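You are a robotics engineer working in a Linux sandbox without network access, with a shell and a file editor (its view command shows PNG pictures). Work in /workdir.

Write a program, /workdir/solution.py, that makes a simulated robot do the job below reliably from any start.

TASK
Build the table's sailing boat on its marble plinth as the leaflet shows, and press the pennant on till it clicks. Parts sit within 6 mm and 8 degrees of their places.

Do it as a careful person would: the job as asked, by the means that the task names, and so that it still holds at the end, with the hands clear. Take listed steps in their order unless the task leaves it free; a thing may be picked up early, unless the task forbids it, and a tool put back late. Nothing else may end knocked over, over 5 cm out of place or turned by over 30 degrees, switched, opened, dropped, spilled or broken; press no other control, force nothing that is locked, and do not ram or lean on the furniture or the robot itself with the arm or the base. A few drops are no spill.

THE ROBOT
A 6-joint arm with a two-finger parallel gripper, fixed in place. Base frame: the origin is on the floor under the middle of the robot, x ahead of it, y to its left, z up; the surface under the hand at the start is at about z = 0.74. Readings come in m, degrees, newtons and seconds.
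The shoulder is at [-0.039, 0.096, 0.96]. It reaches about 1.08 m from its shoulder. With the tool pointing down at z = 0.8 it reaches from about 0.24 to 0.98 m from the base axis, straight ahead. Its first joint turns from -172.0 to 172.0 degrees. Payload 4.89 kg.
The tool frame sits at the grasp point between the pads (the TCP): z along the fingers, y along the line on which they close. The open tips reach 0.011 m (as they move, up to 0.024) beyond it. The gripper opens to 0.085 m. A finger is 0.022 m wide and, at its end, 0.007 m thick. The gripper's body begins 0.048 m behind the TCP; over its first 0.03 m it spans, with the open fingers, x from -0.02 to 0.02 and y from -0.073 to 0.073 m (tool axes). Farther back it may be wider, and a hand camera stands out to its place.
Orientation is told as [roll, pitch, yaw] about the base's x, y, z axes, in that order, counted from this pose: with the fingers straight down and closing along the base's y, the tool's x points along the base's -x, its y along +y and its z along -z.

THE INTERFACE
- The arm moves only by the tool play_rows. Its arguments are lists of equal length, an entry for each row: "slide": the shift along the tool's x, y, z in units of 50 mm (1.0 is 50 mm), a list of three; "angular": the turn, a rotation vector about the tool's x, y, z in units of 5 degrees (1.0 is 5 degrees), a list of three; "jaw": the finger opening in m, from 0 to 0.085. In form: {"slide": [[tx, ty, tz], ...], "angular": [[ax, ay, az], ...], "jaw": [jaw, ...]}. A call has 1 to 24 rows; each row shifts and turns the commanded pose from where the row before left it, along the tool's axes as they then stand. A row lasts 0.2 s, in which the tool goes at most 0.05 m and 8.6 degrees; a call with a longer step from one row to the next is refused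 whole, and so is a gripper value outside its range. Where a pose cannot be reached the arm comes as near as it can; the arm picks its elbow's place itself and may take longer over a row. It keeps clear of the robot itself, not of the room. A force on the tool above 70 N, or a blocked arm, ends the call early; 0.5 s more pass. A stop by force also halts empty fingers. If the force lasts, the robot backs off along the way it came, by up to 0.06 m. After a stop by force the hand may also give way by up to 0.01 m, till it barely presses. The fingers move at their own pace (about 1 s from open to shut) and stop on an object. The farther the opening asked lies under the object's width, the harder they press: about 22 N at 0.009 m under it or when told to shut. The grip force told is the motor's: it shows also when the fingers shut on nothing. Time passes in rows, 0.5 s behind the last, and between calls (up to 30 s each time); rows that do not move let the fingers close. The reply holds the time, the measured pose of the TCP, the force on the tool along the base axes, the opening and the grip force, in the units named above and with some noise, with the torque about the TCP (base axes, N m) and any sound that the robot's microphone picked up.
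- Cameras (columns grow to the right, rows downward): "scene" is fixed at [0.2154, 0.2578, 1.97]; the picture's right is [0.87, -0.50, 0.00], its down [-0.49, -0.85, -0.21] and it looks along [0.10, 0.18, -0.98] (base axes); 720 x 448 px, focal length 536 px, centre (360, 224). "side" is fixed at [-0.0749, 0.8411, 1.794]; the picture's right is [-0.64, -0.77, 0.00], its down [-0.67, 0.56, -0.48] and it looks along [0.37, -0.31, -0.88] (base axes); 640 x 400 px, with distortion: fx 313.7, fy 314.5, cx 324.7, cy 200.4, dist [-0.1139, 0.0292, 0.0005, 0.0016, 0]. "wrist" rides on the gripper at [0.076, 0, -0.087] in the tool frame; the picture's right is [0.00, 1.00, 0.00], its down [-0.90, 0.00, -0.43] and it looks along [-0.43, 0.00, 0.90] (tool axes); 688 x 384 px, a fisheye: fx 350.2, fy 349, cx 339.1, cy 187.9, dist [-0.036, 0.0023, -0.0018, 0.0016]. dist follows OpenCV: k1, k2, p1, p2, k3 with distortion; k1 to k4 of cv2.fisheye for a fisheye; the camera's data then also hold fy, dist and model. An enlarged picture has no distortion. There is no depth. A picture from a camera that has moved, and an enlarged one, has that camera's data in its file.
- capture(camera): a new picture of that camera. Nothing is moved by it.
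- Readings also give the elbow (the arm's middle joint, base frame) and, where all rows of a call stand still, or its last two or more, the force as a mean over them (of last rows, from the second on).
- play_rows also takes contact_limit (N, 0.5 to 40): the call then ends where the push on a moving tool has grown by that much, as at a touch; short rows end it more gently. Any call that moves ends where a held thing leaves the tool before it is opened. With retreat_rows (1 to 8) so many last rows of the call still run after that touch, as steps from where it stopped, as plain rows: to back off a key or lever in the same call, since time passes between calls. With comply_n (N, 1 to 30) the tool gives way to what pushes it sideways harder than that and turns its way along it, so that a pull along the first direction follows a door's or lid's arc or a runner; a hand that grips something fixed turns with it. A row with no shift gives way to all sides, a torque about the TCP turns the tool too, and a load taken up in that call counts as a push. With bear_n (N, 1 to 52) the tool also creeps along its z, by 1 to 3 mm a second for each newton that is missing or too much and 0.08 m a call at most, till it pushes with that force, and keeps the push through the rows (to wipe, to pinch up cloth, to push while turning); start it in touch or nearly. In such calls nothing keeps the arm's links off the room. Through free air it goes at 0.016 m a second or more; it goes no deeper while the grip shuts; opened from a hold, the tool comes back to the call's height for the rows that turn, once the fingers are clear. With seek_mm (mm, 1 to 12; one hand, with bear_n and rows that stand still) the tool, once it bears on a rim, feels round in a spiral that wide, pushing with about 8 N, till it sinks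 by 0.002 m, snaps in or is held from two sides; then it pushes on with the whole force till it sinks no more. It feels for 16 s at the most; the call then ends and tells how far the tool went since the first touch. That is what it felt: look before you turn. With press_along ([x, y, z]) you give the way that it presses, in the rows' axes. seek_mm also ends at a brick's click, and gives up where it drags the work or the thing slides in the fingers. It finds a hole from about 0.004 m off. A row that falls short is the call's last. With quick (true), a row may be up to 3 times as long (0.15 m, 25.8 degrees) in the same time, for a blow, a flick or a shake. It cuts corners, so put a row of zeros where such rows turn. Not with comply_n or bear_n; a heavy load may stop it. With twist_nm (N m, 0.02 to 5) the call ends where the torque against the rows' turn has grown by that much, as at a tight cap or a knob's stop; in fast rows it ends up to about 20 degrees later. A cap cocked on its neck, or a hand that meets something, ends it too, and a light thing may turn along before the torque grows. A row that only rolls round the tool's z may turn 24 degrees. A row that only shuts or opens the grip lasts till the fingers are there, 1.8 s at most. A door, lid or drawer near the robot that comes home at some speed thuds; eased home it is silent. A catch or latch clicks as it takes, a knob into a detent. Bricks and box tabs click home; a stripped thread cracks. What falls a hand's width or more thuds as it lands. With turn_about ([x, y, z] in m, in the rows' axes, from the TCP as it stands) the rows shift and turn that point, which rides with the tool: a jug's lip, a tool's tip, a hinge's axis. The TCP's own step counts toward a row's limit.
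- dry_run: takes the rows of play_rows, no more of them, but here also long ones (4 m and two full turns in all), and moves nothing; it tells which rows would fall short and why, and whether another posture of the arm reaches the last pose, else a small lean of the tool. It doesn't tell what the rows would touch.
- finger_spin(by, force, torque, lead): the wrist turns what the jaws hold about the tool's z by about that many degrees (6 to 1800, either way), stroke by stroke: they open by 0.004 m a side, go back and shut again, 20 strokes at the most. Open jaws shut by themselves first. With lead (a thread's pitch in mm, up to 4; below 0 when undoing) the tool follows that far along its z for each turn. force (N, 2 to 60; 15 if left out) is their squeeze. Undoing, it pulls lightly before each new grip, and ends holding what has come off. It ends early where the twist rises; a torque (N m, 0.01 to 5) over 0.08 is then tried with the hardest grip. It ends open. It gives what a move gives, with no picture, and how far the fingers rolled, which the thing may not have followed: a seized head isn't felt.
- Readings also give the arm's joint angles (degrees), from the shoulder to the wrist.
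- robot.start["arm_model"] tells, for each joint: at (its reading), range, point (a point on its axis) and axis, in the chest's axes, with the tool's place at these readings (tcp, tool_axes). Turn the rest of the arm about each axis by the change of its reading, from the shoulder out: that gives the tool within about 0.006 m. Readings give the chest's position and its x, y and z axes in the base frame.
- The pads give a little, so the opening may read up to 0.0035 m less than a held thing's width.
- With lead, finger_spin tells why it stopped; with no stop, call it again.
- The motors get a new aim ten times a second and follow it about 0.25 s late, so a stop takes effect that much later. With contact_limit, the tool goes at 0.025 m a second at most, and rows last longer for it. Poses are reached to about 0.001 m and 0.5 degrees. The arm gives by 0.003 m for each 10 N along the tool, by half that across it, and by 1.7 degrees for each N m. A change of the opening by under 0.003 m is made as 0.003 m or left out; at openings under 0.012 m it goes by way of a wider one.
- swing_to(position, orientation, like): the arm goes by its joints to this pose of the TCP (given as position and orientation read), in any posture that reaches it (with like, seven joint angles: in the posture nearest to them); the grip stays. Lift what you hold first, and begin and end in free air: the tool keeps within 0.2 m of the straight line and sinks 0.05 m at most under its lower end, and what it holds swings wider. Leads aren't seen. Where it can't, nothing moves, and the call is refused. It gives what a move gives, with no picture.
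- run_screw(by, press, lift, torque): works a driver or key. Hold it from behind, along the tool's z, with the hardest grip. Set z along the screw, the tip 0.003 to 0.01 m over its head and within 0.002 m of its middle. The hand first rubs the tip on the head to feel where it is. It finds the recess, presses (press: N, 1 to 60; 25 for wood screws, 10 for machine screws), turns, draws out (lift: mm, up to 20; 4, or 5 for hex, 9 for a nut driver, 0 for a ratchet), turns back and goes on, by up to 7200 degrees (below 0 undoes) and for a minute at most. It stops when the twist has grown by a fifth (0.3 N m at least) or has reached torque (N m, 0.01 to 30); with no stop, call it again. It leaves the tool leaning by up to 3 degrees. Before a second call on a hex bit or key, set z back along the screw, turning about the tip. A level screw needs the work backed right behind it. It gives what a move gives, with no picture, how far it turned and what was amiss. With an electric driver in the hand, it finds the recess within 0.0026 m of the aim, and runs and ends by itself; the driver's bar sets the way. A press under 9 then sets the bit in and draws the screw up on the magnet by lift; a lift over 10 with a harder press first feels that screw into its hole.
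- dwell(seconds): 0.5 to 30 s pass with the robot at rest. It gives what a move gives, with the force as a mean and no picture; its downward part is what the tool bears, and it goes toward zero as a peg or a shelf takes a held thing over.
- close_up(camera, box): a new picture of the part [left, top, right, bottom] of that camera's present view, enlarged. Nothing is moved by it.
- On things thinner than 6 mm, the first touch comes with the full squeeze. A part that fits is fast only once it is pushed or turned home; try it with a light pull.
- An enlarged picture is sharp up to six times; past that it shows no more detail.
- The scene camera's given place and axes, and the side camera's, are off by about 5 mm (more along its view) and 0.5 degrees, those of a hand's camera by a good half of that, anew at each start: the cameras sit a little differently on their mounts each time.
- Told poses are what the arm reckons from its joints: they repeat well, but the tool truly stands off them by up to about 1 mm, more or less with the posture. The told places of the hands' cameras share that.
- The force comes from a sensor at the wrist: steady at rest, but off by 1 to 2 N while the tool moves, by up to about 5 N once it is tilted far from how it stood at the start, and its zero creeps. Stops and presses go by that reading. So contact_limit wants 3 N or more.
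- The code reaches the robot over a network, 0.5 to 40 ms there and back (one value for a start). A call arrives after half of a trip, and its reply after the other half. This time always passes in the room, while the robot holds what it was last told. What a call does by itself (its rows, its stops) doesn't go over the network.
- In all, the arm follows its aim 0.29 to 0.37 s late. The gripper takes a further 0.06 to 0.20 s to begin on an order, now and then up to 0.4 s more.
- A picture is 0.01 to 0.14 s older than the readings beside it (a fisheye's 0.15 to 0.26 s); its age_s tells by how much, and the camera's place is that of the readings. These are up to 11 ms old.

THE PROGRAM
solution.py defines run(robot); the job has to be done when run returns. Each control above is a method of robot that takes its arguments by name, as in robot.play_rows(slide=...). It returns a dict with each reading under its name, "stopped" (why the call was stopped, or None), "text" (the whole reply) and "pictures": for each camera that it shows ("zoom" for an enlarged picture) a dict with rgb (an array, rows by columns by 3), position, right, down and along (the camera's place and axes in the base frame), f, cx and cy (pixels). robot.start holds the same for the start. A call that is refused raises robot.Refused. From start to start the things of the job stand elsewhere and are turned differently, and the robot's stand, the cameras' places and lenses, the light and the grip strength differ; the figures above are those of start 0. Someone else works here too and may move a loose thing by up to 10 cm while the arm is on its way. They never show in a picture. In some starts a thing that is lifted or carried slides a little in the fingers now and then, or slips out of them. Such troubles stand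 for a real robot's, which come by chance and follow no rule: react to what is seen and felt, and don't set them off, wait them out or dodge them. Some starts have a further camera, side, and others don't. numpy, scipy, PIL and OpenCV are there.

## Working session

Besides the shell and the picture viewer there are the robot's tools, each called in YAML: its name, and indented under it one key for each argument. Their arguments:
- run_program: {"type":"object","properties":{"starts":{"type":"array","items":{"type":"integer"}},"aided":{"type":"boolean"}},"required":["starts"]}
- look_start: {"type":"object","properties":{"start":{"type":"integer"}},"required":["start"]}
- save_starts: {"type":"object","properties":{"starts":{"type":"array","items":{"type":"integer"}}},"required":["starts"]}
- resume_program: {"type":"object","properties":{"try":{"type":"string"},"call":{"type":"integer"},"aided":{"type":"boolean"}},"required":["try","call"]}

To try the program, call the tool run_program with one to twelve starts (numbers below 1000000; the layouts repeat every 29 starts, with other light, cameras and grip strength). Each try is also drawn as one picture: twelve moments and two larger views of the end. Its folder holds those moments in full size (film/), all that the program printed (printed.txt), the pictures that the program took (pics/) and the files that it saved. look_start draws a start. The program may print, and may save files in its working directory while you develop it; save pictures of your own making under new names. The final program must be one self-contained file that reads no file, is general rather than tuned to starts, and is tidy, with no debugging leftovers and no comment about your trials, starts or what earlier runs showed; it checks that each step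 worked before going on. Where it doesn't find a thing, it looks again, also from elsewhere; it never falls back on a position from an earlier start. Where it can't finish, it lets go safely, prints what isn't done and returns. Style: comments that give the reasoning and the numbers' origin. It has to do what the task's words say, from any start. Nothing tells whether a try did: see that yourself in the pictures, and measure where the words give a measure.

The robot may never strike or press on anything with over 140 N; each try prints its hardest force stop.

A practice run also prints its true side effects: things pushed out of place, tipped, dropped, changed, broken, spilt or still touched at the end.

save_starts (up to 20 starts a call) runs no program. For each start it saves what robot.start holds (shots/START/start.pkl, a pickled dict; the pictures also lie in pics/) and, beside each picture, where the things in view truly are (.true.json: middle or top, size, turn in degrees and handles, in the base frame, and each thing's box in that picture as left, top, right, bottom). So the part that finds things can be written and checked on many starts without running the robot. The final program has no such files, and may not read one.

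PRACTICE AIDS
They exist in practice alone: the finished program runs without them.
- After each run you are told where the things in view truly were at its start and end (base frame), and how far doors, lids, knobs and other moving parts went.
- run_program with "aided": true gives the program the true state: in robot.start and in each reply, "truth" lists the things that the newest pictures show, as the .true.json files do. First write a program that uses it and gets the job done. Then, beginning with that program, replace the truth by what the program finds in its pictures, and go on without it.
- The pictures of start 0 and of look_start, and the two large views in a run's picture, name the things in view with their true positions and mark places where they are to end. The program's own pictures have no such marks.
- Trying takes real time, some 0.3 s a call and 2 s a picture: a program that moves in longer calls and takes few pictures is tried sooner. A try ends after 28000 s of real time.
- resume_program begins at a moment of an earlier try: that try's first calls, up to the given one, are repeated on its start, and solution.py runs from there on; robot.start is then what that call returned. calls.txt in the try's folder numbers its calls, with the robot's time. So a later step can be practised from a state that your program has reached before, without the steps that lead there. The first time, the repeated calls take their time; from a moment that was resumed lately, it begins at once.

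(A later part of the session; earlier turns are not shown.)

```bash
cd /workdir && cat src/80_builder.py
```

```text
# --------------------------------------------------------------------------- building

BACK = pose((0, 0, -APPROACH))
PADS = pose((0, 0, 0.012))        # about where the pads bear on a part, in the tool frame
ROLLING = ("lifebuoy", "mizzen", "main sail", "pennant")
HOVER = 0.01                      # how far a part stays over its peg or hole till it is lowered
# Where to try, in mm, if a part lands on the rim. A chamfer takes up about 1.2 mm.
NUDGES = [[(0, 0, 0), *[radius * turn("z", yaw)[:3, 0] for yaw in range(first, 360, step)]]
          for radius, first, step in ((1.3, 0, 90), (1.5, 45, 90), (2.6, 0, 45))]


class Builder:
    """Takes the parts and puts them in their places, looking before and after each move."""

    def __init__(self, robot):
        self.arm, self.world = Arm(robot), World()
        self.eyes = Eyes(self.arm, self.world)
        self.scout = Scout(self.eyes)
        self.target = None        # the berth that the held part is going to
        self.pinch = None         # the hold in which it was picked
        self.unladen = None       # the force on the tool just before a grip
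        self.failed_holds = {name: [] for name in STEPS}
        self.shoves = []          # the tool's poses at the start of each push so far

    def carry_to(self, tool):
        self.arm.go(Room(self.world.bodies()), tool)

    def pick(self, name):
        """Takes a part in a hold that suits its next berth, and lifts it clear."""
        arm, world = self.arm, self.world
        if world.family(name) != [name]:
            raise Hopeless(f"the {name} is out of place, with other parts on it")
        planner, source = Planner(world, name, self.failed_holds[name]), world.berth_now(name)
        route = planner.route(source)
        if route is None:
            self.shove(name, planner)
            raise Trouble(f"no hold reached the {name} where it lay")
        index, self.target = route
        hold, width = planner.tools[index], planner.widths[index]
        opening = planner.visit(source, hold, width)[1]
        self.failed_holds[name].append(hold)
        arm.go(Room(world.bodies()), source.offset @ hold @ BACK, opening)

        # Someone may have moved the part while the arm was on its way.
        picture = self.eyes.close_up(apply(source.offset, SHAPES[name].cloud))
        if self.scout.refit(name, [picture]).doubt > MUCH_DOUBT:
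            self.scout.relocate(name)
            raise Trouble(f"the {name} was not as it had been seen")
        source = world.berth_now(name)
        if not Planner(world, name).serves(source, hold, width):
            raise Trouble(f"the {name} needs another hold")

        mishap = self.grasp(source.offset @ hold, width) or self.lift(name, source.entry + 0.02)
        if mishap:
            self.let_go(opening)
            self.scout.relocate(name)
            raise Trouble(f"{mishap} at the {name}")
        self.failed_holds[name].pop()
        arm.part, arm.hold, self.pinch = name, hold, hold
        world.forget(name)

    def shove(self, name, planner):
        """Pushes a part out of a tight spot, and looks how it lies then."""
        arm, world = self.arm, self.world
        plan = None if world.berths[name] else planner.shove(self.shoves)
        if plan:
            tool, shift = plan
            self.shoves.append(tool)
            arm.go(Room(world.bodies()), tool @ BACK, 0)
            arm.grip(0)
            if not arm.straight(tool, 0.003, contact_limit=4):
                arm.slide(shift, 0.003, contact_limit=5)
                world.set(name, shifted(world.places[name], (arm.tool - tool)[:3, 3] * 0.8))
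                arm.slide(-0.2 * shift)
            arm.straight(arm.aim @ BACK, 0.008)
        self.scout.relocate(name)

    def grasp(self, tool, width):
        """Brings the fingers round a part, ready to stop at a touch. Returns any mishap."""
        arm = self.arm
        arm.reach(tool @ BACK, 0.02, 0.001)
        stopped = (arm.straight(tool @ pose((0, 0, -0.012)), 0.005, contact_limit=5)
                   or arm.straight(tool, 0.002, contact_limit=5))
        if not stopped:
            arm.reach(tool)
        elif difference(arm.tool, tool)[0] < 0.003:       # the tips have brushed the table
            arm.slide(0.001 * UP)
        else:
            return "the fingers met something"
        self.unladen = arm.feel()
        arm.grip(0)
        return "the grip failed" if abs(arm.width - width) > 0.0045 else None     # pads give 3.5 mm

    def lift(self, name, height):
        """Lifts what is gripped, and weighs it on the way. Returns any mishap."""
        # The hull weighs 2.4 N and the other parts under 0.6 N. A tenon that jams would take its
        # block along, which takes 2.5 N to tip.
        arm, most = self.arm, 2.1 if self.world.berths[name] and name != "hull" else 4.5
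        down, width = arm.aim, arm.width
        for rise in (0.008, height):
            stopped = arm.straight(shifted(down, rise * UP), 0.004)
            if arm.width < max(EMPTY, width - 0.005):
                return "the fingers slipped off"
            if stopped or (self.unladen - arm.feel())[2] > most:
                arm.straight(down, 0.002, contact_limit=8)
                return "something stuck"
        return None

    def let_go(self, opening):
        """Opens the fingers and draws them back along the way that they came."""
        self.arm.grip(opening)
        self.arm.part = None
        self.arm.straight(self.arm.aim @ BACK, 0.008)

    def squared_hold(self):
        """The hold without the tilts and shifts that flat pads do not allow: these are errors."""
        pinch, hold = self.pinch, self.arm.hold
        if self.arm.part in ROLLING:
            roll = heading(hold @ turn("z", 90)) - heading(pinch @ turn("z", 90))
            pinch = turn("z", roll) @ pinch
        slide = as_step(inverse(pinch @ PADS) @ hold @ PADS) * (1, 0, 1, 0, 1, 0)
        return pinch @ PADS @ nudge(slide) @ inverse(PADS)

    def fit_in_hand(self, pictures, spread, width, slides=(np.eye(4),)):
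        """Fits the held part, starting from its hold with each of some slides between the pads."""
        arm, name, pads = self.arm, self.arm.part, self.arm.tool @ PADS

        def fits(places):
            for place in places:
                yield fit(pictures, SHAPES[name], place, spread, self.world.bodies(), width, pads)

        square = inverse(self.squared_hold() @ PADS)
        first, *others = [pads @ slide @ square for slide in slides]
        best = best_of(fits([first, arm.held_place, *others]), 0.5)
        # A round part rolls between the pads, and a fit may then take one face of its thin sail or
        # flag for the other.
        rolled = [best.place @ turn("z", side * roll)
                  for roll in (3, 7, 13, 22, 35) for side in (-1, 1)]
        return best_of(chain([best], fits(rolled if name in ROLLING else [])), 0.5)

    def hover_pose(self):
        seated = self.world.place_of(self.target) @ self.arm.hold
        return shifted(seated, (self.target.entry + HOVER) * UP)

    def take_aim(self, most_doubt):
        """Looks at the part and its berth in one picture, so that the arm's errors cancel.

        Returns whether both are about as they were thought to be.
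        """
        arm, world, carrier = self.arm, self.world, self.target.carrier
        mouth = apply(world.place_of(self.target), SHAPES[arm.part].cloud)
        if carrier:
            points = apply(world.places[carrier], SHAPES[carrier].cloud)
            mouth = points[cKDTree(mouth).query(points)[0] < 0.008]
        picture = self.eyes.view_berth(self.hover_pose(), mouth, carrier)

        # As the pads close, a part may turn a little between them, and a round one may roll.
        held = self.fit_in_hand([picture], spreads((1, 0.5, 1), (3, 1.5, 5)), 0.004)
        pads = arm.tool @ PADS
        x, _, z, _, swing, _ = as_step(inverse(pads) @ held.place @ inverse(arm.held_place) @ pads)
        if held.doubt > most_doubt or np.hypot(x, z) > 0.0018 or abs(np.degrees(swing)) > 2.5:
            return False
        arm.hold = inverse(held.place) @ arm.tool
        if not carrier:
            return True

        place, rocks = world.places[carrier], carrier in WITH_TENON
        spread = spreads(1.5, 0.7 if rocks else (0.05, 0.05, 0.2))
        others = [*world.bodies([carrier]), *arm.carried(arm.tool)]
        seen = fit([picture], SHAPES[carrier], place, spread, others, 0.005,
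                   place if rocks else None)
        if seen.support < GOOD_FIT and seen.doubt > most_doubt + 0.25:
            self.scout.relocate(carrier)
            return False
        world.set(carrier, seen.place)
        return True

    def study(self):
        """Finds how the part has slid in the fingers, and a berth that suits the new hold."""
        arm = self.arm
        slides = [pose((x, 0, z)) @ turn("y", swing)
                  for swing in (0, -8, 8, -18, 18, -32, 32, -55, 55)
                  for x, z in ((0, 0), (0, 0.008), (-0.008, 0.003), (0.008, 0.003))]
        spread = spreads((4, 0.5, 4), (3, 6, 6))
        for _ in range(3):
            best = self.fit_in_hand(self.eyes.view_held(), spread, 0.008, slides)
            if best.sound:
                break
        else:
            return False
        arm.hold = inverse(best.place) @ arm.tool
        planner = Planner(self.world, arm.part)
        if not planner.serves(self.target, arm.hold, arm.width):
            self.target = planner.fallback(arm.hold, arm.width)
        return self.target is not None

    def lower(self, nudges):
        """Lowers the part by feel. Returns whether it is down; if not, it is drawn out again."""
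        arm, berth = self.arm, self.target
        place = self.world.place_of(berth)
        spare = Planner(self.world, arm.part).tip_height(berth, arm.hold, arm.width)
        lowest = max(-0.004, 0.0007 - spare)
        stages = [(place, berth.entry, lowest)]
        if berth in STEPS["main sail"]:       # the cabin's hole may lie 2 mm off the deck's
            cabin, deck = pose(self.world.places["cabin"][:3, 3], place[:3, :3]), TENON / 1000
            stages = [(cabin, berth.entry, deck + 0.004), (place, deck, lowest)]
        self.carry_to(self.hover_pose())
        if all(self.enter(*stage, nudges) for stage in stages):
            return True
        height = (arm.tool - place @ arm.hold)[:3, 3] @ place[:3, 2]
        arm.slide((berth.entry + HOVER - height) * place[:3, 2], 0.002)
        return False

    def enter(self, place, rim, lowest, nudges):
        """Takes the held part past a rim and down to `lowest`; both are heights over its place."""
        arm = self.arm
        axis, seated = place[:3, 2] if rim else UP, place @ arm.hold
        foot = apply(inverse(arm.hold), SHAPES[arm.part].low * UP)

        def height():
            return (arm.tool - seated)[:3, 3] @ axis

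        for aside in nudges:
            above = place[:3, :3] @ aside / 1000 + (rim + 0.003) * axis
            arm.reach(shifted(seated, above), 0.004, point=foot)
            # A stop comes 0.25 s late, so 1 mm rows add some 3 N to the limit. The second,
            # firmer push lets a chamfer bend the arm the rest of the way aside.
            for limit in (4, 7):
                arm.slide((lowest - height()) * axis, 0.001, contact_limit=limit)
                arm.check_held()
                if height() < max(lowest, 0) + 0.002 or not rim:
                    return True
            if height() < rim - 0.004:        # in the hole: either nearly down, or askew
                return height() < min(0.007, rim / 3)
            arm.slide((rim + 0.003 - height()) * axis, 0.002)
        return False

    def put(self):
        """Brings the held part to its berth, or to another if it has slid far in the fingers."""
        self.arm.check_held()
        patterns = list(NUDGES)
        for attempt in range(7):
            if not patterns or (attempt > 0 and not self.study()):
                break
            # A part that has just been studied is trusted more: the hand may see little of it.
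            most_doubt = 0.5 + 0.1 * attempt if attempt else 0.35
            if self.take_aim(most_doubt) and self.lower(patterns.pop(0)):
                return self.release()
        return self.lay_down()

    def release(self):
        """Lets go of a part at its berth, and looks how it has come to stand."""
        arm, name = self.arm, self.arm.part
        opening = Planner(self.world, name).visit(self.target, arm.hold, arm.width)[1]
        self.let_go(opening or openings(arm.width)[1])
        self.world.set(name, self.world.place_of(self.target))
        self.scout.confirm(name)

    def lay_down(self):
        """Lays a part whose hold is unknown or useless on a free spot, by feel.

        The hand leans so that the part has least to fall: a mast that topples jumps far.
        """
        arm, name, room = self.arm, self.arm.part, Room(self.world.bodies())
        spot, opening, load = self.world.free_spot(name), OPEN, arm.load
        depth = 0.02 + SHAPES[name].radius / 2        # the part may hang lower than is thought
        options = []
        for yaw, lean in product(range(0, 360, 30), (0, -30, 30, -55, 55)):
            tool = turn("z", yaw) @ turn("y", 180 + lean)
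            points = apply(tool, load)
            fall = points[:, 2].mean() - min(points[:, 2].min(), box_heights(tool, 0).min() - 0.003)
            options.append((20 * fall, shifted(tool, spot - points.mean(0) + (fall + depth) * UP)))

        def blocked(tool, _):
            joints = joints_for(shifted(tool, -depth * UP))
            return 0 if joints is not None and room.gap(joints, OPEN) > 0.002 else np.inf

        try:
            self.eyes.move(options, blocked, 0.012)
        except Trouble:
            if not arm.part:
                raise
            # It is hemmed in where it was picked, so it goes back there.
            spot, opening = self.world.ground(arm.held_place[:3, 3]), openings(arm.width)[1]
            depth = box_heights(arm.aim, arm.width).min() - TABLE - 0.002
        arm.slide(-depth * UP, 0.002, contact_limit=3.5)
        self.let_go(opening)
        if not self.scout.identify(name, pose(spot) @ RESTS[name][0]):
            self.world.forget(name)

    def build(self, name):
        """Does one step of the leaflet, looking again and trying anew when something goes wrong."""
        setbacks = 0      # how often the part has been held up since it was picked
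        for _ in range(16):
            try:
                if setbacks > 1 and self.arm.part:
                    self.lay_down()
                if not self.arm.part and name not in self.world.places:
                    self.scout.find(name)
                if self.world.seated(name):
                    return
                self.scout.refresh()
                if not self.arm.part:
                    setbacks = 0
                    self.pick(name)
                self.put()
            except Trouble as trouble:
                setbacks += 1
                print(f"Trying again, as {trouble}.")
        raise Hopeless(f"the {name} would not go in its place")

    def check(self, name, *tolerances):
        """Looks at an earlier step's part again, and puts it right if it has been disturbed."""
        self.scout.confirm(name)
        if not self.world.seated(name, *tolerances):
            self.build(name)

    def press_pennant(self):
        """Pushes the pennant with the shut fingertips. Returns whether it has clicked."""
        arm = self.arm
        top = self.world.places["pennant"] @ pose((0, 0, SHAPES["pennant"].high[2]))
        above = top @ turn("x", 180) @ pose((0, 0, -0.02 - finger_reach(0)))
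        options = [(0, above @ turn("z", yaw)) for yaw in range(0, 360, 30)]
        self.eyes.move(options, lambda *_: 0, 0.003)
        arm.grip(0)
        start, free = arm.aim, arm.feel()
        arm.straight(start @ pose((0, 0, 0.028)), 0.001, contact_limit=4)
        # Each step adds about 4 N, and push fits go home under 30 N at most.
        for _ in range(16):
            if arm.clicked or (arm.feel() - free)[2] > 34:
                break
            arm.straight(arm.aim @ pose((0, 0, 0.0015)), 0.001)
        arm.straight(start, 0.003)
        return arm.clicked

    def survey(self):
        for aside in 2 * self.eyes.aside_poses():
            try:
                return self.scout.survey(aside)
            except Trouble as trouble:
                print(f"Looking again, as {trouble}.")
        raise Hopeless("the kit cannot be made out")

    def work(self):
        self.survey()
        for name in STEPS:
            if name == "jib":         # once it stands, the hand cannot get at these any more
                self.check("cabin")
                self.check("lifebuoy")
            if name == "main sail":       # the mast has to find the cabin's hole, and straightens it
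                self.check("cabin", 0.006, 8)
            self.arm.clicked = False
            self.build(name)
        for _ in range(3):
            if self.arm.clicked or self.press_pennant():
                break
            self.check("pennant")
        else:
            raise Hopeless("the pennant does not click")
        for name in STEPS:        # the finished boat is only touched if a part is near the limits
            self.check(name, 0.005, 7)

    def retire(self):
        """Lays down whatever is still held, and takes the hand away from the boat."""
        try:
            if self.arm.part:
                self.lay_down()
            floor = TABLE if len(self.world.places) > len(STEPS) else SKY
            self.arm.go(Room(self.world.bodies(), floor), self.eyes.aside_poses()[0])
        except (Trouble, self.arm.robot.Refused) as reason:
            print(f"The arm stays where it is, as {reason}.")


def run(robot):
    builder = Builder(robot)
    try:
        builder.work()
        print("The boat is built, and its pennant has clicked.")
    except Exception as reason:       # whatever has gone wrong, the hand has to let go safely
        missing = [name for name in STEPS if not builder.world.seated(name)]
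        print(f"Not done, as {reason}. Not in place: {', '.join(missing) or 'nothing'}.")
    builder.retire()
```

```bash
cd /workdir && cat src/40_fit.py
```

```text
# --------------------------------------------------------------------------- fitting outlines

def tone(rgb):
    """Colours as two log ratios, which shadows hardly change, and a weakened brightness."""
    logs = np.log(np.asarray(rgb, np.float32) + 8)
    return np.stack([logs[..., 0] - logs[..., 1], logs[..., 2] - logs[..., 1],
                     0.35 * logs.mean(-1)], -1)


TONES = tone(list(PAINTS.values()))
PALE_WEIGHT = 0.4     # how much a border counts whose colours say nothing


class Picture:
    """An undistorted picture; `mount` is the pose of the camera as the robot tells it."""

    def __init__(self, data, tool=None, jaw=None):
        self.rgb = np.asarray(data["rgb"])[..., :3].astype(np.float32)
        axes = np.array([data["right"], data["down"], data["along"]], float).T
        self.mount = pose(data["position"], Rotation.from_matrix(axes).as_matrix())
        self.camera = self.mount
        self.focus = float(data["f"])
        # The told centre counts from the picture's corner, array indices from a pixel's middle.
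        self.centre = np.array([data["cx"], data["cy"]], float) - 0.5
        self.size = np.array(self.rgb.shape[1::-1])
        self.play = 0.0       # how far the camera may be from where it is thought to be
        self.hidden = np.zeros(self.rgb.shape[:2], bool)
        self.cloth = None     # the table's outline, for a camera that may look past it
        self.hand = [] if tool is None else [(hand_shape(round(jaw * 1000)), tool)]

    @property
    def eye(self):
        return self.camera[:3, 3]

    @cached_property
    def green(self):
        """The pixels that show the table's cloth."""
        tones = tone(cv2.blur(self.rgb, (3, 3)))
        return (tones[..., 0] < -0.08) & (tones[..., 1] < 0.02) & (tones[..., :2].sum(-1) < -0.25)

    def seen_from(self, camera):
        moved = copy.copy(self)
        moved.camera = camera
        return moved

    def reduced(self, scale):
        """The same picture with fewer pixels, and with its colour cast judged by the cloth."""
        small = copy.copy(self)
        small.rgb = cv2.resize(self.rgb, None, fx=scale, fy=scale, interpolation=cv2.INTER_AREA)
        small.size = np.array(small.rgb.shape[1::-1])
        small.hidden = cv2.resize(self.hidden.astype(np.float32), small.size,
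                                  interpolation=cv2.INTER_AREA) > 0
        small.focus, small.centre = self.focus * scale, (self.centre + 0.5) * scale - 0.5
        small.ceiling = np.full_like(small.rgb, 255)      # where each colour channel is cut off
        green = self.green & ~self.hidden
        if green.mean() > 0.03:       # shadows and glare are local, so the cloth nearby counts most
            cloth = cv2.resize(np.dstack([self.rgb * green[..., None], green]), (36, 36),
                               interpolation=cv2.INTER_AREA)
            cloth = cv2.GaussianBlur(cloth, (0, 0), 1.5) + 0.05 * cloth.mean((0, 1))
            balance = PAINTS["table"] / cv2.resize(cloth[..., :3] / cloth[..., 3:], small.size)
            small.rgb *= balance
            small.ceiling *= balance
        return small

    def project(self, points, camera=None):
        local = apply(inverse(self.camera if camera is None else camera), points)
        return local[..., :2] / np.maximum(local[..., 2:], 1e-4) * self.focus + self.centre

    def rays(self, pixels):
        flat = (np.asarray(pixels, float) - self.centre) / self.focus
        return unit(np.c_[flat, np.ones(len(flat))]) @ self.camera[:3, :3].T

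    def at_height(self, pixels, height):
        """Where the rays through these pixels meet a level plane."""
        rays = self.rays(pixels)
        return self.eye + rays * (height - self.eye[2]) / np.minimum(rays[:, 2:], -1e-3)

    def past_table(self, pixels):
        """Which of the pixels look past the table's edge, into a room of unknown colours."""
        if self.cloth is None:
            return np.zeros(len(pixels), bool)
        sides = ConvexHull(self.cloth).equations
        spots = self.at_height(pixels, TABLE)[:, :2]
        return np.any(spots @ sides[:, :2].T + sides[:, 2] > 0, axis=1)

    def contains(self, pixels, border=0):
        return np.all((pixels >= border) & (pixels <= self.size - 1 - border), axis=-1)

    def sample(self, pixels, image=None):
        """Colours at a two-dimensional array of pixel places."""
        return cv2.remap(self.rgb if image is None else image, pixels.astype(np.float32), None,
                         cv2.INTER_LINEAR, borderMode=cv2.BORDER_REPLICATE)

    def trace(self, pixels, bodies):
        return trace(self.eye, self.rays(pixels), bodies)


def trace(eye, rays, bodies):
    """What rays meet among (shape, place) pairs: the distance, the body, its solid, its paint."""
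    reach = np.full(len(rays), np.inf)
    body, solid = np.full(len(rays), -1), np.zeros(len(rays), int)
    paint = np.full(len(rays), PAINT["table"])
    for number, (shape, place) in enumerate(bodies):
        far, which = shape.cast(apply(inverse(place), eye), rays @ place[:3, :3])
        nearer = far < reach
        reach[nearer], body[nearer], solid[nearer] = far[nearer], number, which[nearer]
        paint[nearer] = shape.paints[which[nearer]]
    return reach, body, solid, paint


def in_sight(eye, points, bodies):
    """The share of the points that none of the bodies hides."""
    reach = trace(eye, unit(points - eye), bodies)[0]
    return float(np.mean(reach > np.linalg.norm(points - eye, axis=1) - 0.002))


class Outline:
    """Points on the visible paint borders of a shape, and where one picture shows them."""

    def __init__(self, picture, shape, place, others=(), count=500):
        self.picture = picture
        edges = shape.rim(apply(inverse(place), picture.eye))
        ends = apply(place, shape.corners[edges[:, :2]])
        in_front = np.all((ends - picture.eye) @ picture.camera[:3, 2] > 0.01, axis=1)
        edges, ends = edges[in_front], ends[in_front]
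        flat = picture.project(ends)
        lengths = np.minimum(np.linalg.norm(flat[:, 1] - flat[:, 0], axis=1), 3000) + 1e-9
        total = np.r_[0, np.cumsum(lengths)]
        marks = np.arange(1.0, total[-1], np.clip(total[-1] / (2 * count), 2.0, 8.0))
        index = np.searchsorted(total, marks) - 1
        share = ((marks - total[index]) / lengths[index])[:, None]
        edges, flat = edges[index], flat[index]
        points = shape.corners[edges[:, 0]] * (1 - share) + shape.corners[edges[:, 1]] * share
        pixels = picture.project(apply(place, points))
        normals = unit(flat[:, 1] - flat[:, 0])[:, ::-1] * (1, -1)

        # A ray to each side of a point tells whether it is in sight, and between which paints.
        keep = picture.contains(pixels, 4)
        keep[keep] = ~picture.hidden[tuple(pixels[keep].astype(int).T[::-1])]
        edges, share, points, pixels, normals = (
            array[keep] for array in (edges, share, points, pixels, normals))
        bodies = [(shape, place), *others, *picture.hand]
        sides = [picture.trace(pixels + 1.2 * sign * normals, bodies) for sign in (-1, 1)]
        own = [(body == 0) & (solid == edges[:, 4]) for _, body, solid, _ in sides]
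        normals[own[1]] *= -1
        inside = shape.paints[edges[:, 4]]
        outside = np.where(own[1], sides[0][3], sides[1][3])
        beyond = np.where(own[1], sides[0][0], sides[1][0])
        distance = np.linalg.norm(apply(place, points) - picture.eye, axis=1)
        contrast = TONES[outside] - TONES[inside]
        unknown = (outside == PAINT["table"]) & picture.past_table(pixels)
        if unknown.any():
            beside = (pixels + normals * (0.002 * picture.focus / distance)[:, None])[unknown]
            contrast[unknown] = tone(picture.sample(beside[None])[0]) - TONES[inside[unknown]]
        # Wood before wood shows only by its shading, and only where there is a gap behind it.
        faint = np.linalg.norm(contrast, axis=1) < 0.2
        keep = ((own[0] != own[1]) & (outside != PAINT["hand"])
                & (beyond > distance + np.where(faint, 0.004, -0.0012)))
        self.edges, self.share, self.points = edges[keep], share[keep], points[keep]
        self.pixels, self.normals = pixels[keep], normals[keep]
        self.contrast, self.faint = contrast[keep], faint[keep]
        self.scale = distance[keep] / picture.focus
        lengthwise = np.argmax(shape.high - shape.low)
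        self.station = ((self.points - shape.low) / (shape.high - shape.low))[:, lengthwise]
        self.found = self.pixels
        self.weight = np.zeros(len(self.points))

    def search(self, width):
        """Looks for each border up to `width` metres to either side of where it should be."""
        count = len(self.points)
        if count == 0:
            return self
        span = max(3.0, width / np.median(self.scale))
        step = max(0.5, span / 40)
        offsets = np.arange(-span - 3, span + 3.01, step)
        lines = self.pixels[:, None] + offsets[:, None] * self.normals[:, None]
        along = (self.normals[:, ::-1] * (1, -1))[:, None]
        colours = sum(self.picture.sample(lines + k * along) for k in (-1.5, 0, 1.5)) / 3
        colours = gaussian_filter1d(colours, max(1.0, 0.7 / step), axis=1, mode="nearest")
        lag = max(1, round(1.5 / step))
        change = tone(np.roll(colours, -lag, 1)) - tone(np.roll(colours, lag, 1))
        change[(np.abs(offsets) > span) | ~self.picture.contains(lines, 2)] = 0
        size = np.maximum(np.linalg.norm(self.contrast, axis=1), 0.2)
        match = np.einsum("nsc,nc->ns", change, self.contrast / size[:, None] ** 2)
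        # Glare and deep shadow take a border's colours. Right at its place, any strong one will do.
        narrow = width <= 0.001
        pale = self.faint | (narrow & (match.max(1) < 0.2))
        strong = np.where(self.faint, 0.2, 0.6)[:, None]
        match[pale] = (np.linalg.norm(change, axis=2) / strong)[pale]
        score = np.minimum(match, 0.35 + 0.3 * match) * (1 - 0.6 * (offsets / span) ** 2)
        rows, best = np.arange(count), np.clip(score.argmax(1), 2 * lag, len(offsets) - 2 * lag - 1)

        # Ratios shift a blurred border toward its dark side; the plain colours' slope does not.
        jump = unit(colours[rows, best + lag] - colours[rows, best - lag])
        slope = np.einsum("nsc,nc->ns", np.gradient(colours, axis=1), jump)
        peak = np.where(np.abs(np.arange(len(offsets)) - best[:, None]) <= lag, slope, -1).argmax(1)
        peak = np.clip(peak, 1, len(offsets) - 2)
        before, top, after = (slope[rows, peak + k] for k in (-1, 0, 1))
        fine = np.clip((after - before) / np.maximum(2 * (2 * top - before - after), 1e-6), -1, 1)
        self.found = self.pixels + (offsets[peak] + fine * step)[:, None] * self.normals
        self.weight = np.clip((match[rows, best] - 0.1) / 0.25, 0, 1)
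        self.weight[pale] *= PALE_WEIGHT * narrow
        return self

    def across(self):
        """For each point, how nearly its border runs across the main run of the clear ones."""
        normals = self.normals[~self.faint]
        return (self.normals @ np.linalg.eigh(normals.T @ normals)[1][:, 0]) ** 2

    def misfit(self, place, camera=None):
        """How far, in metres, each point lies off its border with the shape at this place."""
        pixels = self.picture.project(apply(place, self.points), camera)
        return np.sum((pixels - self.found) * self.normals, axis=1) * self.scale


def refine(outlines, misfits, step, spread, width):
    """Robust least squares: the step that makes `misfits(step)` small, given its prior spread."""
    weight = np.concatenate([outline.weight for outline in outlines])
    tolerance = np.maximum(width / 5, np.concatenate([outline.scale for outline in outlines]) / 2)
    # Neighbouring points err alike, so eight of them count as one reading, good to 0.1 mm at best.
    weight = weight / 8 / np.maximum(tolerance, 1e-4) ** 2
    for _ in range(3):
        misfit = misfits(step)
        slopes = np.array([misfits(step + 1e-6 * way) - misfit for way in np.eye(len(step))]) / 1e-6
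        weighted = slopes * weight / (1 + (misfit / tolerance) ** 2) ** 2
        step = step - np.linalg.solve(weighted @ slopes.T + np.diag(spread ** -2.0),
                                      weighted @ misfit + step / spread ** 2)
    return step


def narrowing(width):
    """Search widths from the given one down to 0.6 mm; the first is used twice, to get near."""
    return np.r_[width, np.geomspace(width, 0.0006, 1 + int(np.ceil(np.log2(width / 0.0006))))]


def spreads(shift, swing):
    """Six standard deviations, from millimetres and degrees."""
    return np.r_[np.broadcast_to(shift, 3) / 1000, np.radians(np.broadcast_to(swing, 3))]


GOOD_FIT = 0.45       # true fits bear out 0.6 to 0.95 of an outline, false ones under 0.35
MUCH_DOUBT = 0.6      # more than this says that a thing is not where it was fitted


class Fit(namedtuple("Fit", "place support doubt")):
    """A fitted place, with how far the pictures speak for it and against it (each 0 to 1)."""

    @property
    def merit(self):
        return self.support - self.doubt

    @property
    def sound(self):
        return self.support > GOOD_FIT and self.doubt < MUCH_DOUBT


def fit(pictures, shape, place, spread, others=(), width=0.004, frame=None):
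    """Moves a shape till its outline lies on the borders in the pictures.

    `spread` tells how far it may be expected to move, along and about the axes of `frame` (the
    base axes at the shape's middle, if none is given).
    """
    frame = pose(apply(place, shape.middle)) if frame is None else frame
    local = inverse(frame) @ place
    step = np.zeros(8)        # the last two numbers shift a camera within its play

    def unpack(trial):
        return frame @ nudge(trial) @ local, [
            picture.camera @ pose(np.r_[trial[6:], 0] * picture.play) for picture in pictures]

    def misfits(trial):
        moved, cameras = unpack(trial)
        return np.concatenate([one.misfit(moved, camera) for one, camera in zip(outlines, cameras)])

    for reach in narrowing(width):
        place, cameras = unpack(step)
        outlines = [Outline(picture.seen_from(camera), shape, place, others).search(reach)
                    for picture, camera in zip(pictures, cameras)]
        step = refine(outlines, misfits, step, np.r_[spread, 1, 1], reach)
    return Fit(unpack(step)[0], *judge(outlines, misfits(step)))


def judge(outlines, misfit):
    """The shares of the clear outline points that were found where they belong, and were not.

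    A handful of points proves nothing either way. Long sides match wherever a thing lies along
    them, and the wheel's rim however it is turned. So the doubt is also taken among the few
    borders that run across the long sides, and in either end of the shape alone.
    """
    clear = np.concatenate([~outline.faint for outline in outlines])
    scale = np.concatenate([outline.scale for outline in outlines])
    weight = np.concatenate([outline.weight for outline in outlines])
    found = weight * (np.abs(misfit) < np.maximum(0.0004, scale))
    missing = np.maximum(0, 1 - found / PALE_WEIGHT)
    across = np.concatenate([outline.across() for outline in outlines])
    station = np.concatenate([outline.station for outline in outlines])
    groups = clear * np.array([clear, 2 * across, station < 1 / 3, station > 2 / 3])
    return found @ clear / (clear.sum() + 10), np.max(groups @ missing / (groups.sum(1) + 10))


def calibrate(pictures, bodies, camera_spread, body_spread=None):
    """Finds how a camera truly sits on its mount, from its pictures of well-known shapes.

    With `body_spread`, the first body's place is refined too. Returns the camera's correction
    and that body's fit.
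    """
    shape, start = bodies[0]
    frame = pose(apply(start, shape.middle))
    # Each picture may be off by a little of its own, as the arm's told poses are.
    spread = np.r_[camera_spread, spreads(1e-6, 1e-6) if body_spread is None else body_spread,
                   np.tile(spreads(0.3, 0.04), len(pictures))]
    step = np.zeros(len(spread))

    def unpack(trial):
        correction, move, *own = map(nudge, trial.reshape(-1, 6))
        places = [frame @ move @ inverse(frame) @ start] + [place for _, place in bodies[1:]]
        return places, [picture.mount @ correction @ one for picture, one in zip(pictures, own)]

    def misfits(trial):
        places, cameras = unpack(trial)
        return np.concatenate([outline.misfit(places[body], cameras[view])
                               for outline, (view, body) in zip(outlines, pairs)])

    pairs = list(np.ndindex(len(pictures), len(bodies)))
    for reach in narrowing(0.016):
        places, cameras = unpack(step)
        moved = [(body[0], place) for body, place in zip(bodies, places)]
        for picture, camera in zip(pictures, cameras):
            picture.camera = camera
        outlines = [Outline(pictures[view], *moved[body], moved[:body] + moved[body + 1:])
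                    .search(reach) for view, body in pairs]
        step = refine(outlines, misfits, step, spread, reach)
    return nudge(step[:6]), Fit(unpack(step)[0][0], *judge(outlines, misfits(step)))
```

```bash
cd /workdir && cat src/45_search.py; cat dev/hooks.py; cat dev/qd.py; cat sm.sh lg.sh
```

```text
# --------------------------------------------------------------------------- searching

TONE_SPREAD = np.array([0.11, 0.12, 0.16])      # how much a paint's tone varies with the light


class Evidence:
    """How much better each paint explains each pixel than the things that are known already."""

    def __init__(self, picture, known, radius, distance):
        # About 22 pixels to a thing's radius show its form and keep the search quick.
        self.picture = picture.reduced(min(1.0, 22 * distance / picture.focus / radius))
        columns, rows = self.picture.size
        pixels = np.indices((columns, rows)).T.reshape(-1, 2)
        bodies = [*known, *picture.hand]
        _, body, _, paint = self.picture.trace(pixels, bodies)
        paint = paint.reshape(rows, columns)
        # Nothing is read from the hand, nor from the leaflet, whose drawings show the very parts.
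        unread = [k for k, (other, _) in enumerate(bodies) if other is SHAPES["leaflet"]]
        blind = np.isin(body, unread).reshape(rows, columns) | (paint == PAINT["hand"])
        self.seen = ~(grown(blind, 1) | self.picture.hidden)

        tones, ceiling = tone(self.picture.rgb), self.picture.ceiling

        def likeness(colours):
            return np.exp(-0.5 * np.sum(((tones - tone(colours)) / TONE_SPREAD) ** 2, -1) ** 0.7)

        # A bright side that is overexposed loses its colour, so it is compared as it would show.
        colours = np.array(list(PAINTS.values()))
        overexposed = np.any(self.picture.rgb > 0.96 * ceiling, axis=2)
        match = np.array([likeness(colour) for colour in colours], np.float32)
        for one, colour in zip(match[1:], colours[1:]):
            np.maximum(one, overexposed * likeness(np.minimum(1.4 * colour, ceiling)), out=one)
        # A known thing's border may lie a pixel or two off, so its paint counts a little farther.
        expected = [match[k] * grown(paint == k, 2) for k in np.unique(paint)]
        expected = np.max([match[PAINT["table"]], *expected], 0)
        self.gain = (match - expected) * self.seen
        self.strange = np.maximum(self.gain[:-1].max(0), 0)

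    def stencil(self, shape, place, zoom=2):
        """The paints that the shape shows at a place (-1 for none), and the first pixel's place."""
        points = apply(place, shape.corners)
        pixels = self.picture.project(points)
        first = np.floor(pixels.min(0)).astype(int) - 4
        size = np.minimum(np.ceil(pixels.max(0)).astype(int) + 5 - first, 400)
        canvas = np.zeros(size[::-1] * zoom, np.uint8)
        corners = np.split(((pixels - first) * zoom * 8).clip(0, 1e5).astype(np.int32),
                           shape.first_corner[1:])
        for k in np.argsort(np.maximum.reduceat(points[:, 2], shape.first_corner)):     # top last
            outline = cv2.convexHull(corners[k])
            cv2.fillConvexPoly(canvas, outline, int(shape.paints[k]) + 1, shift=3)
        return canvas[::zoom, ::zoom].astype(int) - 1, first

    def scores(self, shape, place, reach):
        """The score for each shift of the shape by up to `reach` pixels, and the pixels it shows.

        A pixel counts for the shape if its paint explains it. Unexplained pixels close round the
        shape count against it, since it then covers only a piece of something else.
        """
        paints, first = self.stencil(shape, place)
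        covered = paints >= 0
        layers = [(self.gain[k], paints == k) for k in np.unique(paints[covered])]
        layers.append((self.strange, -0.7 * (grown(covered, 3) & ~grown(covered, 1))))
        first, size = first - reach, np.array(paints.shape[::-1]) + 2 * reach
        total = sum(cv2.matchTemplate(window(layer, first, size), mask.astype(np.float32),
                                      cv2.TM_CCORR) for layer, mask in layers)
        return total, window(self.seen, first + reach, size - 2 * reach)[covered]

    def presence(self, shape, place, reach=1):
        """The mean score of the shape's visible pixels, and the share of them that is visible.

        The score is 0.3 to 0.7 where the thing is, and negative over bare cloth.
        """
        total, seen = self.scores(shape, place, reach)
        return float(total.max() / (seen.sum() + 5)), float(seen.mean())

    def shows_paint(self, shape):
        """Whether there is enough unexplained paint of the shape's colours to be a part of it."""
        return np.sum(self.gain[np.unique(shape.paints)].max(0) > 0.25) > 40

    def spots(self, shape, count):
        """The pixels round which most of the shape's paints are found."""
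        found = np.maximum(self.gain[np.unique(shape.paints)].max(0), 0)
        radius = shape.radius * self.picture.focus / (self.picture.eye[2] - TABLE)
        found = cv2.GaussianBlur(found, (0, 0), radius / 3)
        peaks = []
        for _ in range(count):
            pixel = cv2.minMaxLoc(found)[3]
            peaks.append(pixel)
            cv2.circle(found, pixel, int(radius) + 1, 0, -1)
        return np.array(peaks)

    def search(self, shape, rests, spot, reach, step):
        """Tries the shape near a spot on its support, lying in each way and at each heading.

        Returns (score, place) pairs.
        """
        picture, found = self.picture, []
        reach = int(reach * picture.focus / np.linalg.norm(spot - picture.eye)) + 2
        for rest in rests:
            for yaw in range(0, 360, step):
                place = pose(spot) @ turn("z", yaw) @ rest
                _, score, _, shift = cv2.minMaxLoc(self.scores(shape, place, reach)[0])
                middle = apply(place, shape.middle)
                moved = picture.at_height([picture.project(middle) + shift - reach], middle[2])[0]
                found.append((score, shifted(place, moved - middle)))
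        return found


def search_in_space(evidences, shape, spot, reach):
    """Tries a shape near a spot at any turn, in views from several sides: (score, place) pairs."""
    found = []
    for rotation in Rotation.random(1500, 0).as_matrix():       # one within 20 degrees of any turn
        place = pose(spot, rotation) @ pose(-shape.middle)
        total, across, pulls = 0.0, [], []
        for evidence in evidences:
            picture = evidence.picture
            pixels = int(reach * picture.focus / np.linalg.norm(spot - picture.eye)) + 1
            _, score, _, shift = cv2.minMaxLoc(evidence.scores(shape, place, pixels)[0])
            ray = picture.rays([picture.project(spot) + shift - pixels])[0]
            total += score
            across.append(np.eye(3) - np.outer(ray, ray))
            pulls.append(across[-1] @ picture.eye)
        middle = np.linalg.solve(sum(across), sum(pulls))       # where the rays come nearest
        miss = np.linalg.norm(across[0] @ middle - pulls[0])
        found.append((total / (1 + (miss / 0.005) ** 2), shifted(place, middle - spot)))
    return found


def leading(found, shape, count, apart=25):
    """The best-scoring places, leaving out those that differ little from a better one."""
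    kept = []
    for _, place in sorted(found, key=itemgetter(0), reverse=True):
        centred = place @ pose(shape.middle)
        gaps = [difference(centred, other @ pose(shape.middle)) for other in kept]
        if all(shift > shape.radius / 2 or swing > apart for shift, swing in gaps):
            kept.append(place)
            if len(kept) == count:
                break
    return kept


def grown(mask, pixels):
    return cv2.dilate(mask.astype(np.uint8), np.ones((2 * pixels + 1,) * 2, np.uint8)) > 0


def window(image, first, size):
    """A piece of an image, with zeros where it lies outside."""
    shift = np.array([[1, 0, -first[0]], [0, 1, -first[1]]], np.float32)
    return cv2.warpAffine(image.astype(np.float32, copy=False), shift, tuple(map(int, size)),
                          flags=cv2.INTER_NEAREST)


def arm_cover(joints):
    """Balls that enclose the robot but for its fingers: their middles and radii."""
    tool, links = posture(joints)
    middles, radii = arm_balls(links)
    boxes, halves = (array[5:] for array in hand_boxes(0))      # all but the fingers
    column = SHOULDER - np.outer(np.arange(0, 0.3, 0.1), UP)
    return (np.vstack([middles, column, apply(tool, boxes)]),
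            np.r_[radii, [0.1] * len(column), np.linalg.norm(halves, axis=1).clip(0, 0.05)] + 0.01)


def arm_mask(picture, joints):
    """The pixels of a fixed camera's picture that the robot may hide."""
    mask = np.zeros(picture.hidden.shape, np.uint8)
    for middle, radius in zip(*arm_cover(joints)):
        away = middle - picture.eye
        depth = away @ picture.camera[:3, 2]
        if depth > 0.1:       # a ball looks larger toward the picture's edge
            size = radius * picture.focus * np.linalg.norm(away) / depth ** 2
            cv2.circle(mask, tuple(map(int, picture.project(middle))), int(size), 1, -1)
    return mask > 0


def table_outline(picture):
    """The corners of the cloth as far as a fixed camera's picture shows it."""
    green = cv2.morphologyEx((picture.green & ~picture.hidden).astype(np.uint8), cv2.MORPH_OPEN,
                             np.ones((5, 5), np.uint8))
    _, labels, sizes, _ = cv2.connectedComponentsWithStats(green)
    areas = sizes[1:, cv2.CC_STAT_AREA]
    large = 1 + np.flatnonzero(areas > 0.15 * areas.max())       # the arm may cut the cloth in two
    return cv2.convexHull(cv2.findNonZero(np.isin(labels, large).astype(np.uint8)))[:, 0]




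# ---- development hooks (not part of the final program)
import time as _time, pickle as _pickle, traceback as _tb
np.set_printoptions(precision=2, suppress=True, linewidth=200)
_NAMES={'boat hull':'hull','blue cabin':'cabin','red lifebuoy':'lifebuoy','steering wheel':'wheel','boat rudder':'rudder','blue mizzen sail':'mizzen','orange jib sail':'jib','white main sail':'main sail','red pennant':'pennant','marble plinth':'plinth'}
_G={'depth':0,'n':0,'call':0,'t':0.0,'truth':{},'pic':0}
_F=open('log.txt','w')
_print=print
def print(*a,**k):
    _print(*a,**k); _print(*a,file=_F,flush=True)
def _log(*a): _print(f"[{_G['call']:3d} {_G['t']:5.0f}]"+' '*_G['depth'],*a,file=_F,flush=True)
def _name(shape): return next((n for n,s in SHAPES.items() if s is shape),'assembly')
def _d(a,b):
    s=as_step(inverse(a)@b); return f"{s[:3]*1000} {np.degrees(s[3:])}"
class _Robot:
    def __init__(s,r): s.r=r; s.start=r.start; s.Refused=r.Refused
    def __getattr__(s,k):
        def f(**kw):
            r=getattr(s.r,k)(**kw); _G['call']+=1; _G['t']=r.get('time',_G['t'])
            if k in('capture','close_up'):
                _G['pic']+=1
                for v in r['pictures'].values(): v['call']=_G['call']
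            for t in r.get('truth',[]): _G['truth'][_NAMES.get(t['name'],t['name'])]=t
            if k in('play_rows','dwell'):
                extra=[l for l in r['text'].split('\n') if not l.startswith(('time','position','orientation','contact_force','wrist_torque','grip_','joint','elbow','chest'))and l.strip()]
                if r['stopped'] or 'contact_limit' in kw or 'bear_n' in kw or any('sound' in l or 'hear' in l or 'click' in l or 'thud' in l for l in extra) or np.abs(r['contact_force']).max()>7:
                    _log('.',len(kw.get('jaw',[])),kw.get('contact_limit',''),np.array(r['position'])*1000,'F',r['contact_force'],'w',r['grip_width'],' '.join(extra)[:150])
            return r
        return f
_pinit=Picture.__init__
def _pi(s,data,*a): _pinit(s,data,*a); s.call=data.get('call',0); s.jaw=a[1] if a else None
Picture.__init__=_pi
_C=open('corpus.pk','wb')
def _bodies(b): return [(_name(s),p) for s,p in b]
def _record(pictures,shape,place,spread,others,width,frame,t,new):
    import sys
    f=sys._getframe(); st=[]
    while f: st.append(f.f_code.co_name); f=f.f_back
    ps=[dict(call=p.call,camera=p.camera,play=p.play,hidden=np.packbits(p.hidden) if p.hidden.any() else None,cloth=p.cloth,jaw=p.jaw,hand=_bodies(p.hand)) for p in pictures]
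    _pickle.dump(dict(n=_G['n']+1,pics=ps,name=_name(shape),place=place,spread=spread,others=_bodies(others),width=width,frame=frame,truth=t,new=new,stack=st),_C); _C.flush()
_fit=fit
def fit(pictures,shape,place,spread,others=(),width=0.004,frame=None):
    R=_fit(pictures,shape,place,spread,others,width,frame); new,q=R[:2]; n=_name(shape)
    _record(pictures,shape,place,spread,others,width,frame,_G['truth'].get(n),new)
    t=_G['truth'].get(n); e='' if t is None else f" err {(apply(new,shape.middle)-t['centre'])*1000}"
    _G['n']+=1; _log(f"fit#{_G['n']} {n} q={q:.2f} d={R.doubt:.2f} moved {_d(place,new)}{e}")
    ims=[]
    for p in pictures:
        im=np.ascontiguousarray(p.rgb.astype(np.uint8)); o=Outline(p,shape,new,others).search(.0006)
        ok=(np.abs(o.misfit(new))<np.maximum(.0004,o.scale))&(o.weight>.3) if len(o.points) else []
        for px,g,f in zip(o.pixels,ok,o.faint): cv2.circle(im,tuple(np.round(px*8).astype(int)),8,(0,255,255) if f else (0,0,255) if g else (255,0,255),-1,cv2.LINE_AA,3)
        ims.append(cv2.resize(im,(im.shape[1]*688//im.shape[0],688)))
    cv2.imwrite(f"f{_G['n']:03d}_{n.replace(' ','')}.jpg",np.hstack(ims)[...,::-1],[1,85])
    return R
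_calibrate=calibrate
def calibrate(pictures,bodies,*a):
    r=_calibrate(pictures,bodies,*a); _log('calibrate',_d(np.eye(4),r[0]),'body',_d(bodies[0][1],r[1].place),np.round(r[1][1:],2)); return r
def _wrap(cls,k):
    f=getattr(cls,k)
    def g(s,*a,**kw):
        _log(k,*[x for x in a if isinstance(x,(str,tuple,float))]); _G['depth']+=1; t=_time.process_time()
        try: r=f(s,*a,**kw)
        finally: _G['depth']-=1
        if isinstance(r,(bool,np.bool_,str)): _log(k,'->',r)
        if k=='route' and r:
            h=s.tools[r[0]]; _log('route ->',r[1].carrier,'w',s.widths[r[0]],'tcp',h[:3,3]*1000,'z',h[:3,2],f'{_time.process_time()-t:.1f}s')
        if k in('build','survey') and cls is Builder:
            _pickle.dump((s.world.places,s.world.cloth,s.eyes.wrist_fix,s.eyes.scene.camera,s.eyes.table_pixels,_G['call']),open(f"state_{a[0].replace(' ','') if a else 'survey'}{'_2' if a and a[0] in _G.setdefault('built',[]) else ''}.pkl",'wb'))
            if a: _G['built'].append(a[0])
            if a: _log('DONE',a[0],_d(s.world.place_of(s.world.berths[a[0]]),s.world.places[a[0]]),f'cpu {_time.process_time():.0f} pics',_G['pic'])
        return r
    setattr(cls,k,g)
for _c,_ks in ((Builder,'pick shove grasp study take_aim lower enter press_pennant release lay_down build survey'),(Scout,'relocate identify find measure refresh look_into_block calibrate_wrist'),(Planner,'route fallback')):
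    for _k in _ks.split():
        if hasattr(_c,_k): _wrap(_c,_k)
_play=Arm.play
def _pl(s,poses,**kw):
    d=difference(s.aim,poses[0])
    if d[0]>.05 or d[1]>8.6: _log('LONG FIRST ROW',d,s.joints,s.aim[:3,3],poses[0][:3,3])
    r=_play(s,poses,**kw); d=difference(s.aim,s.tool)
    if d[0]>.002 or d[1]>1: _log('aim off',np.array(d)*(1000,1),s.joints)
    return r
Arm.play=_pl
_feel=Arm.feel
def _fl(s):
    r=_feel(s)
    if __import__('sys')._getframe(1).f_code.co_name!='rest': _log('feel',r,s.tool[:3,3]*1000,s.width)
    return r
Arm.feel=_fl
_presence=Evidence.presence
def _pres(s,shape,place,reach=1):
    r=_presence(s,shape,place,reach); _G.setdefault('pres',[]).append(f"{_name(shape)[:4]} {r[0]:.2f}/{r[1]:.1f}"); return r
Evidence.presence=_pres
_log0=_log
def _log(*a):
    if _G.get('pres'): _log0('presence',', '.join(_G.pop('pres')))
    _log0(*a)
_study=Builder.study
def _st(s):
    if s.arm.part in LAY: LAY.remove(s.arm.part); _log('TEST LAY'); return False
    return _study(s)
Builder.study=_st
_aim=Builder.take_aim
def _ta(s,d): return _aim(s,d) and s.arm.part not in LAY
Builder.take_aim=_ta
_go=Arm.go
def _g(s,room,target,opening=OPEN):
    if s.part in DROP:
        rng=_G.setdefault('rng',np.random.default_rng(int(abs(s.tool[0,3])*1e4)+len(DROP)))
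        if rng.random()<.65:
            DROP.remove(s.part); rows=room.path(s.joints,joints_for(target),s.width,s.load)
            s.play(rows[:int(len(rows)*rng.random())+1]); _log('TEST DROP',s.part,s.tool[:3,3]*1000)
            s.grip(min(OPEN,s.width+.02)); s.grip(0); s.rest(); s.check_held()
    return _go(s,room,target,opening)
Arm.go=_g
_run=run
def run(robot):
    if RESUME:
        places,cloth,wf,sc,tp,_G['call']=_pickle.loads(RESUME)
        def survey(s):
            s.world.cloth,s.eyes.wrist_fix,s.eyes.scene.camera,s.eyes.table_pixels=cloth,wf,sc,tp
            for n in ['leaflet','plinth',*SPARE_X,*STEPS]:
                if n in places: s.world.set(n,places[n])
        Builder.survey=survey
        for c in ('wrist','scene'):
            if c not in robot.start.get('pictures',{}): robot.start.setdefault('pictures',{})[c]=robot.capture(camera=c)['pictures'][c]; _G['call']+=1
    try: _run(_Robot(robot))
    except Exception: print(_tb.format_exc())
    _log('end cpu',_time.process_time(),'pics',_G['pic'])
import sys,re,glob,numpy as np
rows=[]
for pat in sys.argv[1:]:
  for f in glob.glob(f'/workdir/runs/{pat}/log.txt'):
    ctx=''
    for l in open(f,errors='replace'):
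        m=re.match(r'\[.*?\]\s+(take_aim|study|identify|measure|route|find|survey|calibrate_wrist)\b',l)
        if m and '->' not in l or (m and m[1]=='route'): ctx=m[1]
        m=re.search(r'fit#(\d+) ([a-z ]+) q=([\d.]+) d=([\d.]+) .* err \[(.*)\]',l)
        if m: rows.append((ctx,m[2],float(m[3]),float(m[4]),np.linalg.norm([float(x) for x in m[5].split()]),f.split('/')[-2],m[1]))
for ctx in ('take_aim','study','identify','measure','route'):
    t=np.array([r[2:4] for r in rows if r[0]==ctx and r[4]<2.2]); f=np.array([r[2:4] for r in rows if r[0]==ctx and r[4]>4]).reshape(-1,2)
    print(ctx,len(t),'true q',np.percentile(t[:,0],[1,5,25,50]).round(2),'d',np.percentile(t[:,1],[50,75,95,99]).round(2),'| false',len(f),*(('q',np.percentile(f[:,0],[50,90,99,100]).round(2),'d',np.percentile(f[:,1],[0,1,10,50]).round(2)) if len(f) else ()))
print('false but sound:'); [print('  ',r) for r in rows if r[4]>4 and r[2]>.45 and r[3]<.6 and r[0] in('take_aim','study','identify','measure','route')][:0]
#!/bin/bash
# sm.sh run... : short story of a run
for r in "$@"; do echo "=== $r"; grep -a "Trying again\|Looking again\|Not done\|is built\|-> False\|heard\|relocate\|lay_down\|study$\|shove\|Traceback\|Error\|LONG\|find \|stays\|TEST DROP\|leant" $(ls runs/$r/log.txt 2>/dev/null || echo runs/$r/printed.txt) | grep -av "^\[ *[0-9]* *[0-9]*\]  find " | sed 's/stopped in row \([0-9]*\): the force on the tool changed.*/TOUCH \1/; s/; the commanded pose.*//' | cut -c1-140 | uniq -c | sed 's/^ *1 //'; done
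#!/bin/bash
# lg.sh run from_call to_call [pattern to drop]
awk -v a=$2 -v b=$3 '{ if (match($0,/^\[ *[0-9]+/)) c=substr($0,2,RLENGTH-1)+0; if (c>=a && c<=b) print }' $(ls runs/$1/log.txt 2>/dev/null || echo runs/$1/printed.txt) | grep -v "mean force:\|aim off" | grep -v "${4:-XXXX}" | sed 's/stopped in row \([0-9]*\): the force on the tool changed.*/TOUCH \1/' | cut -c1-170
```

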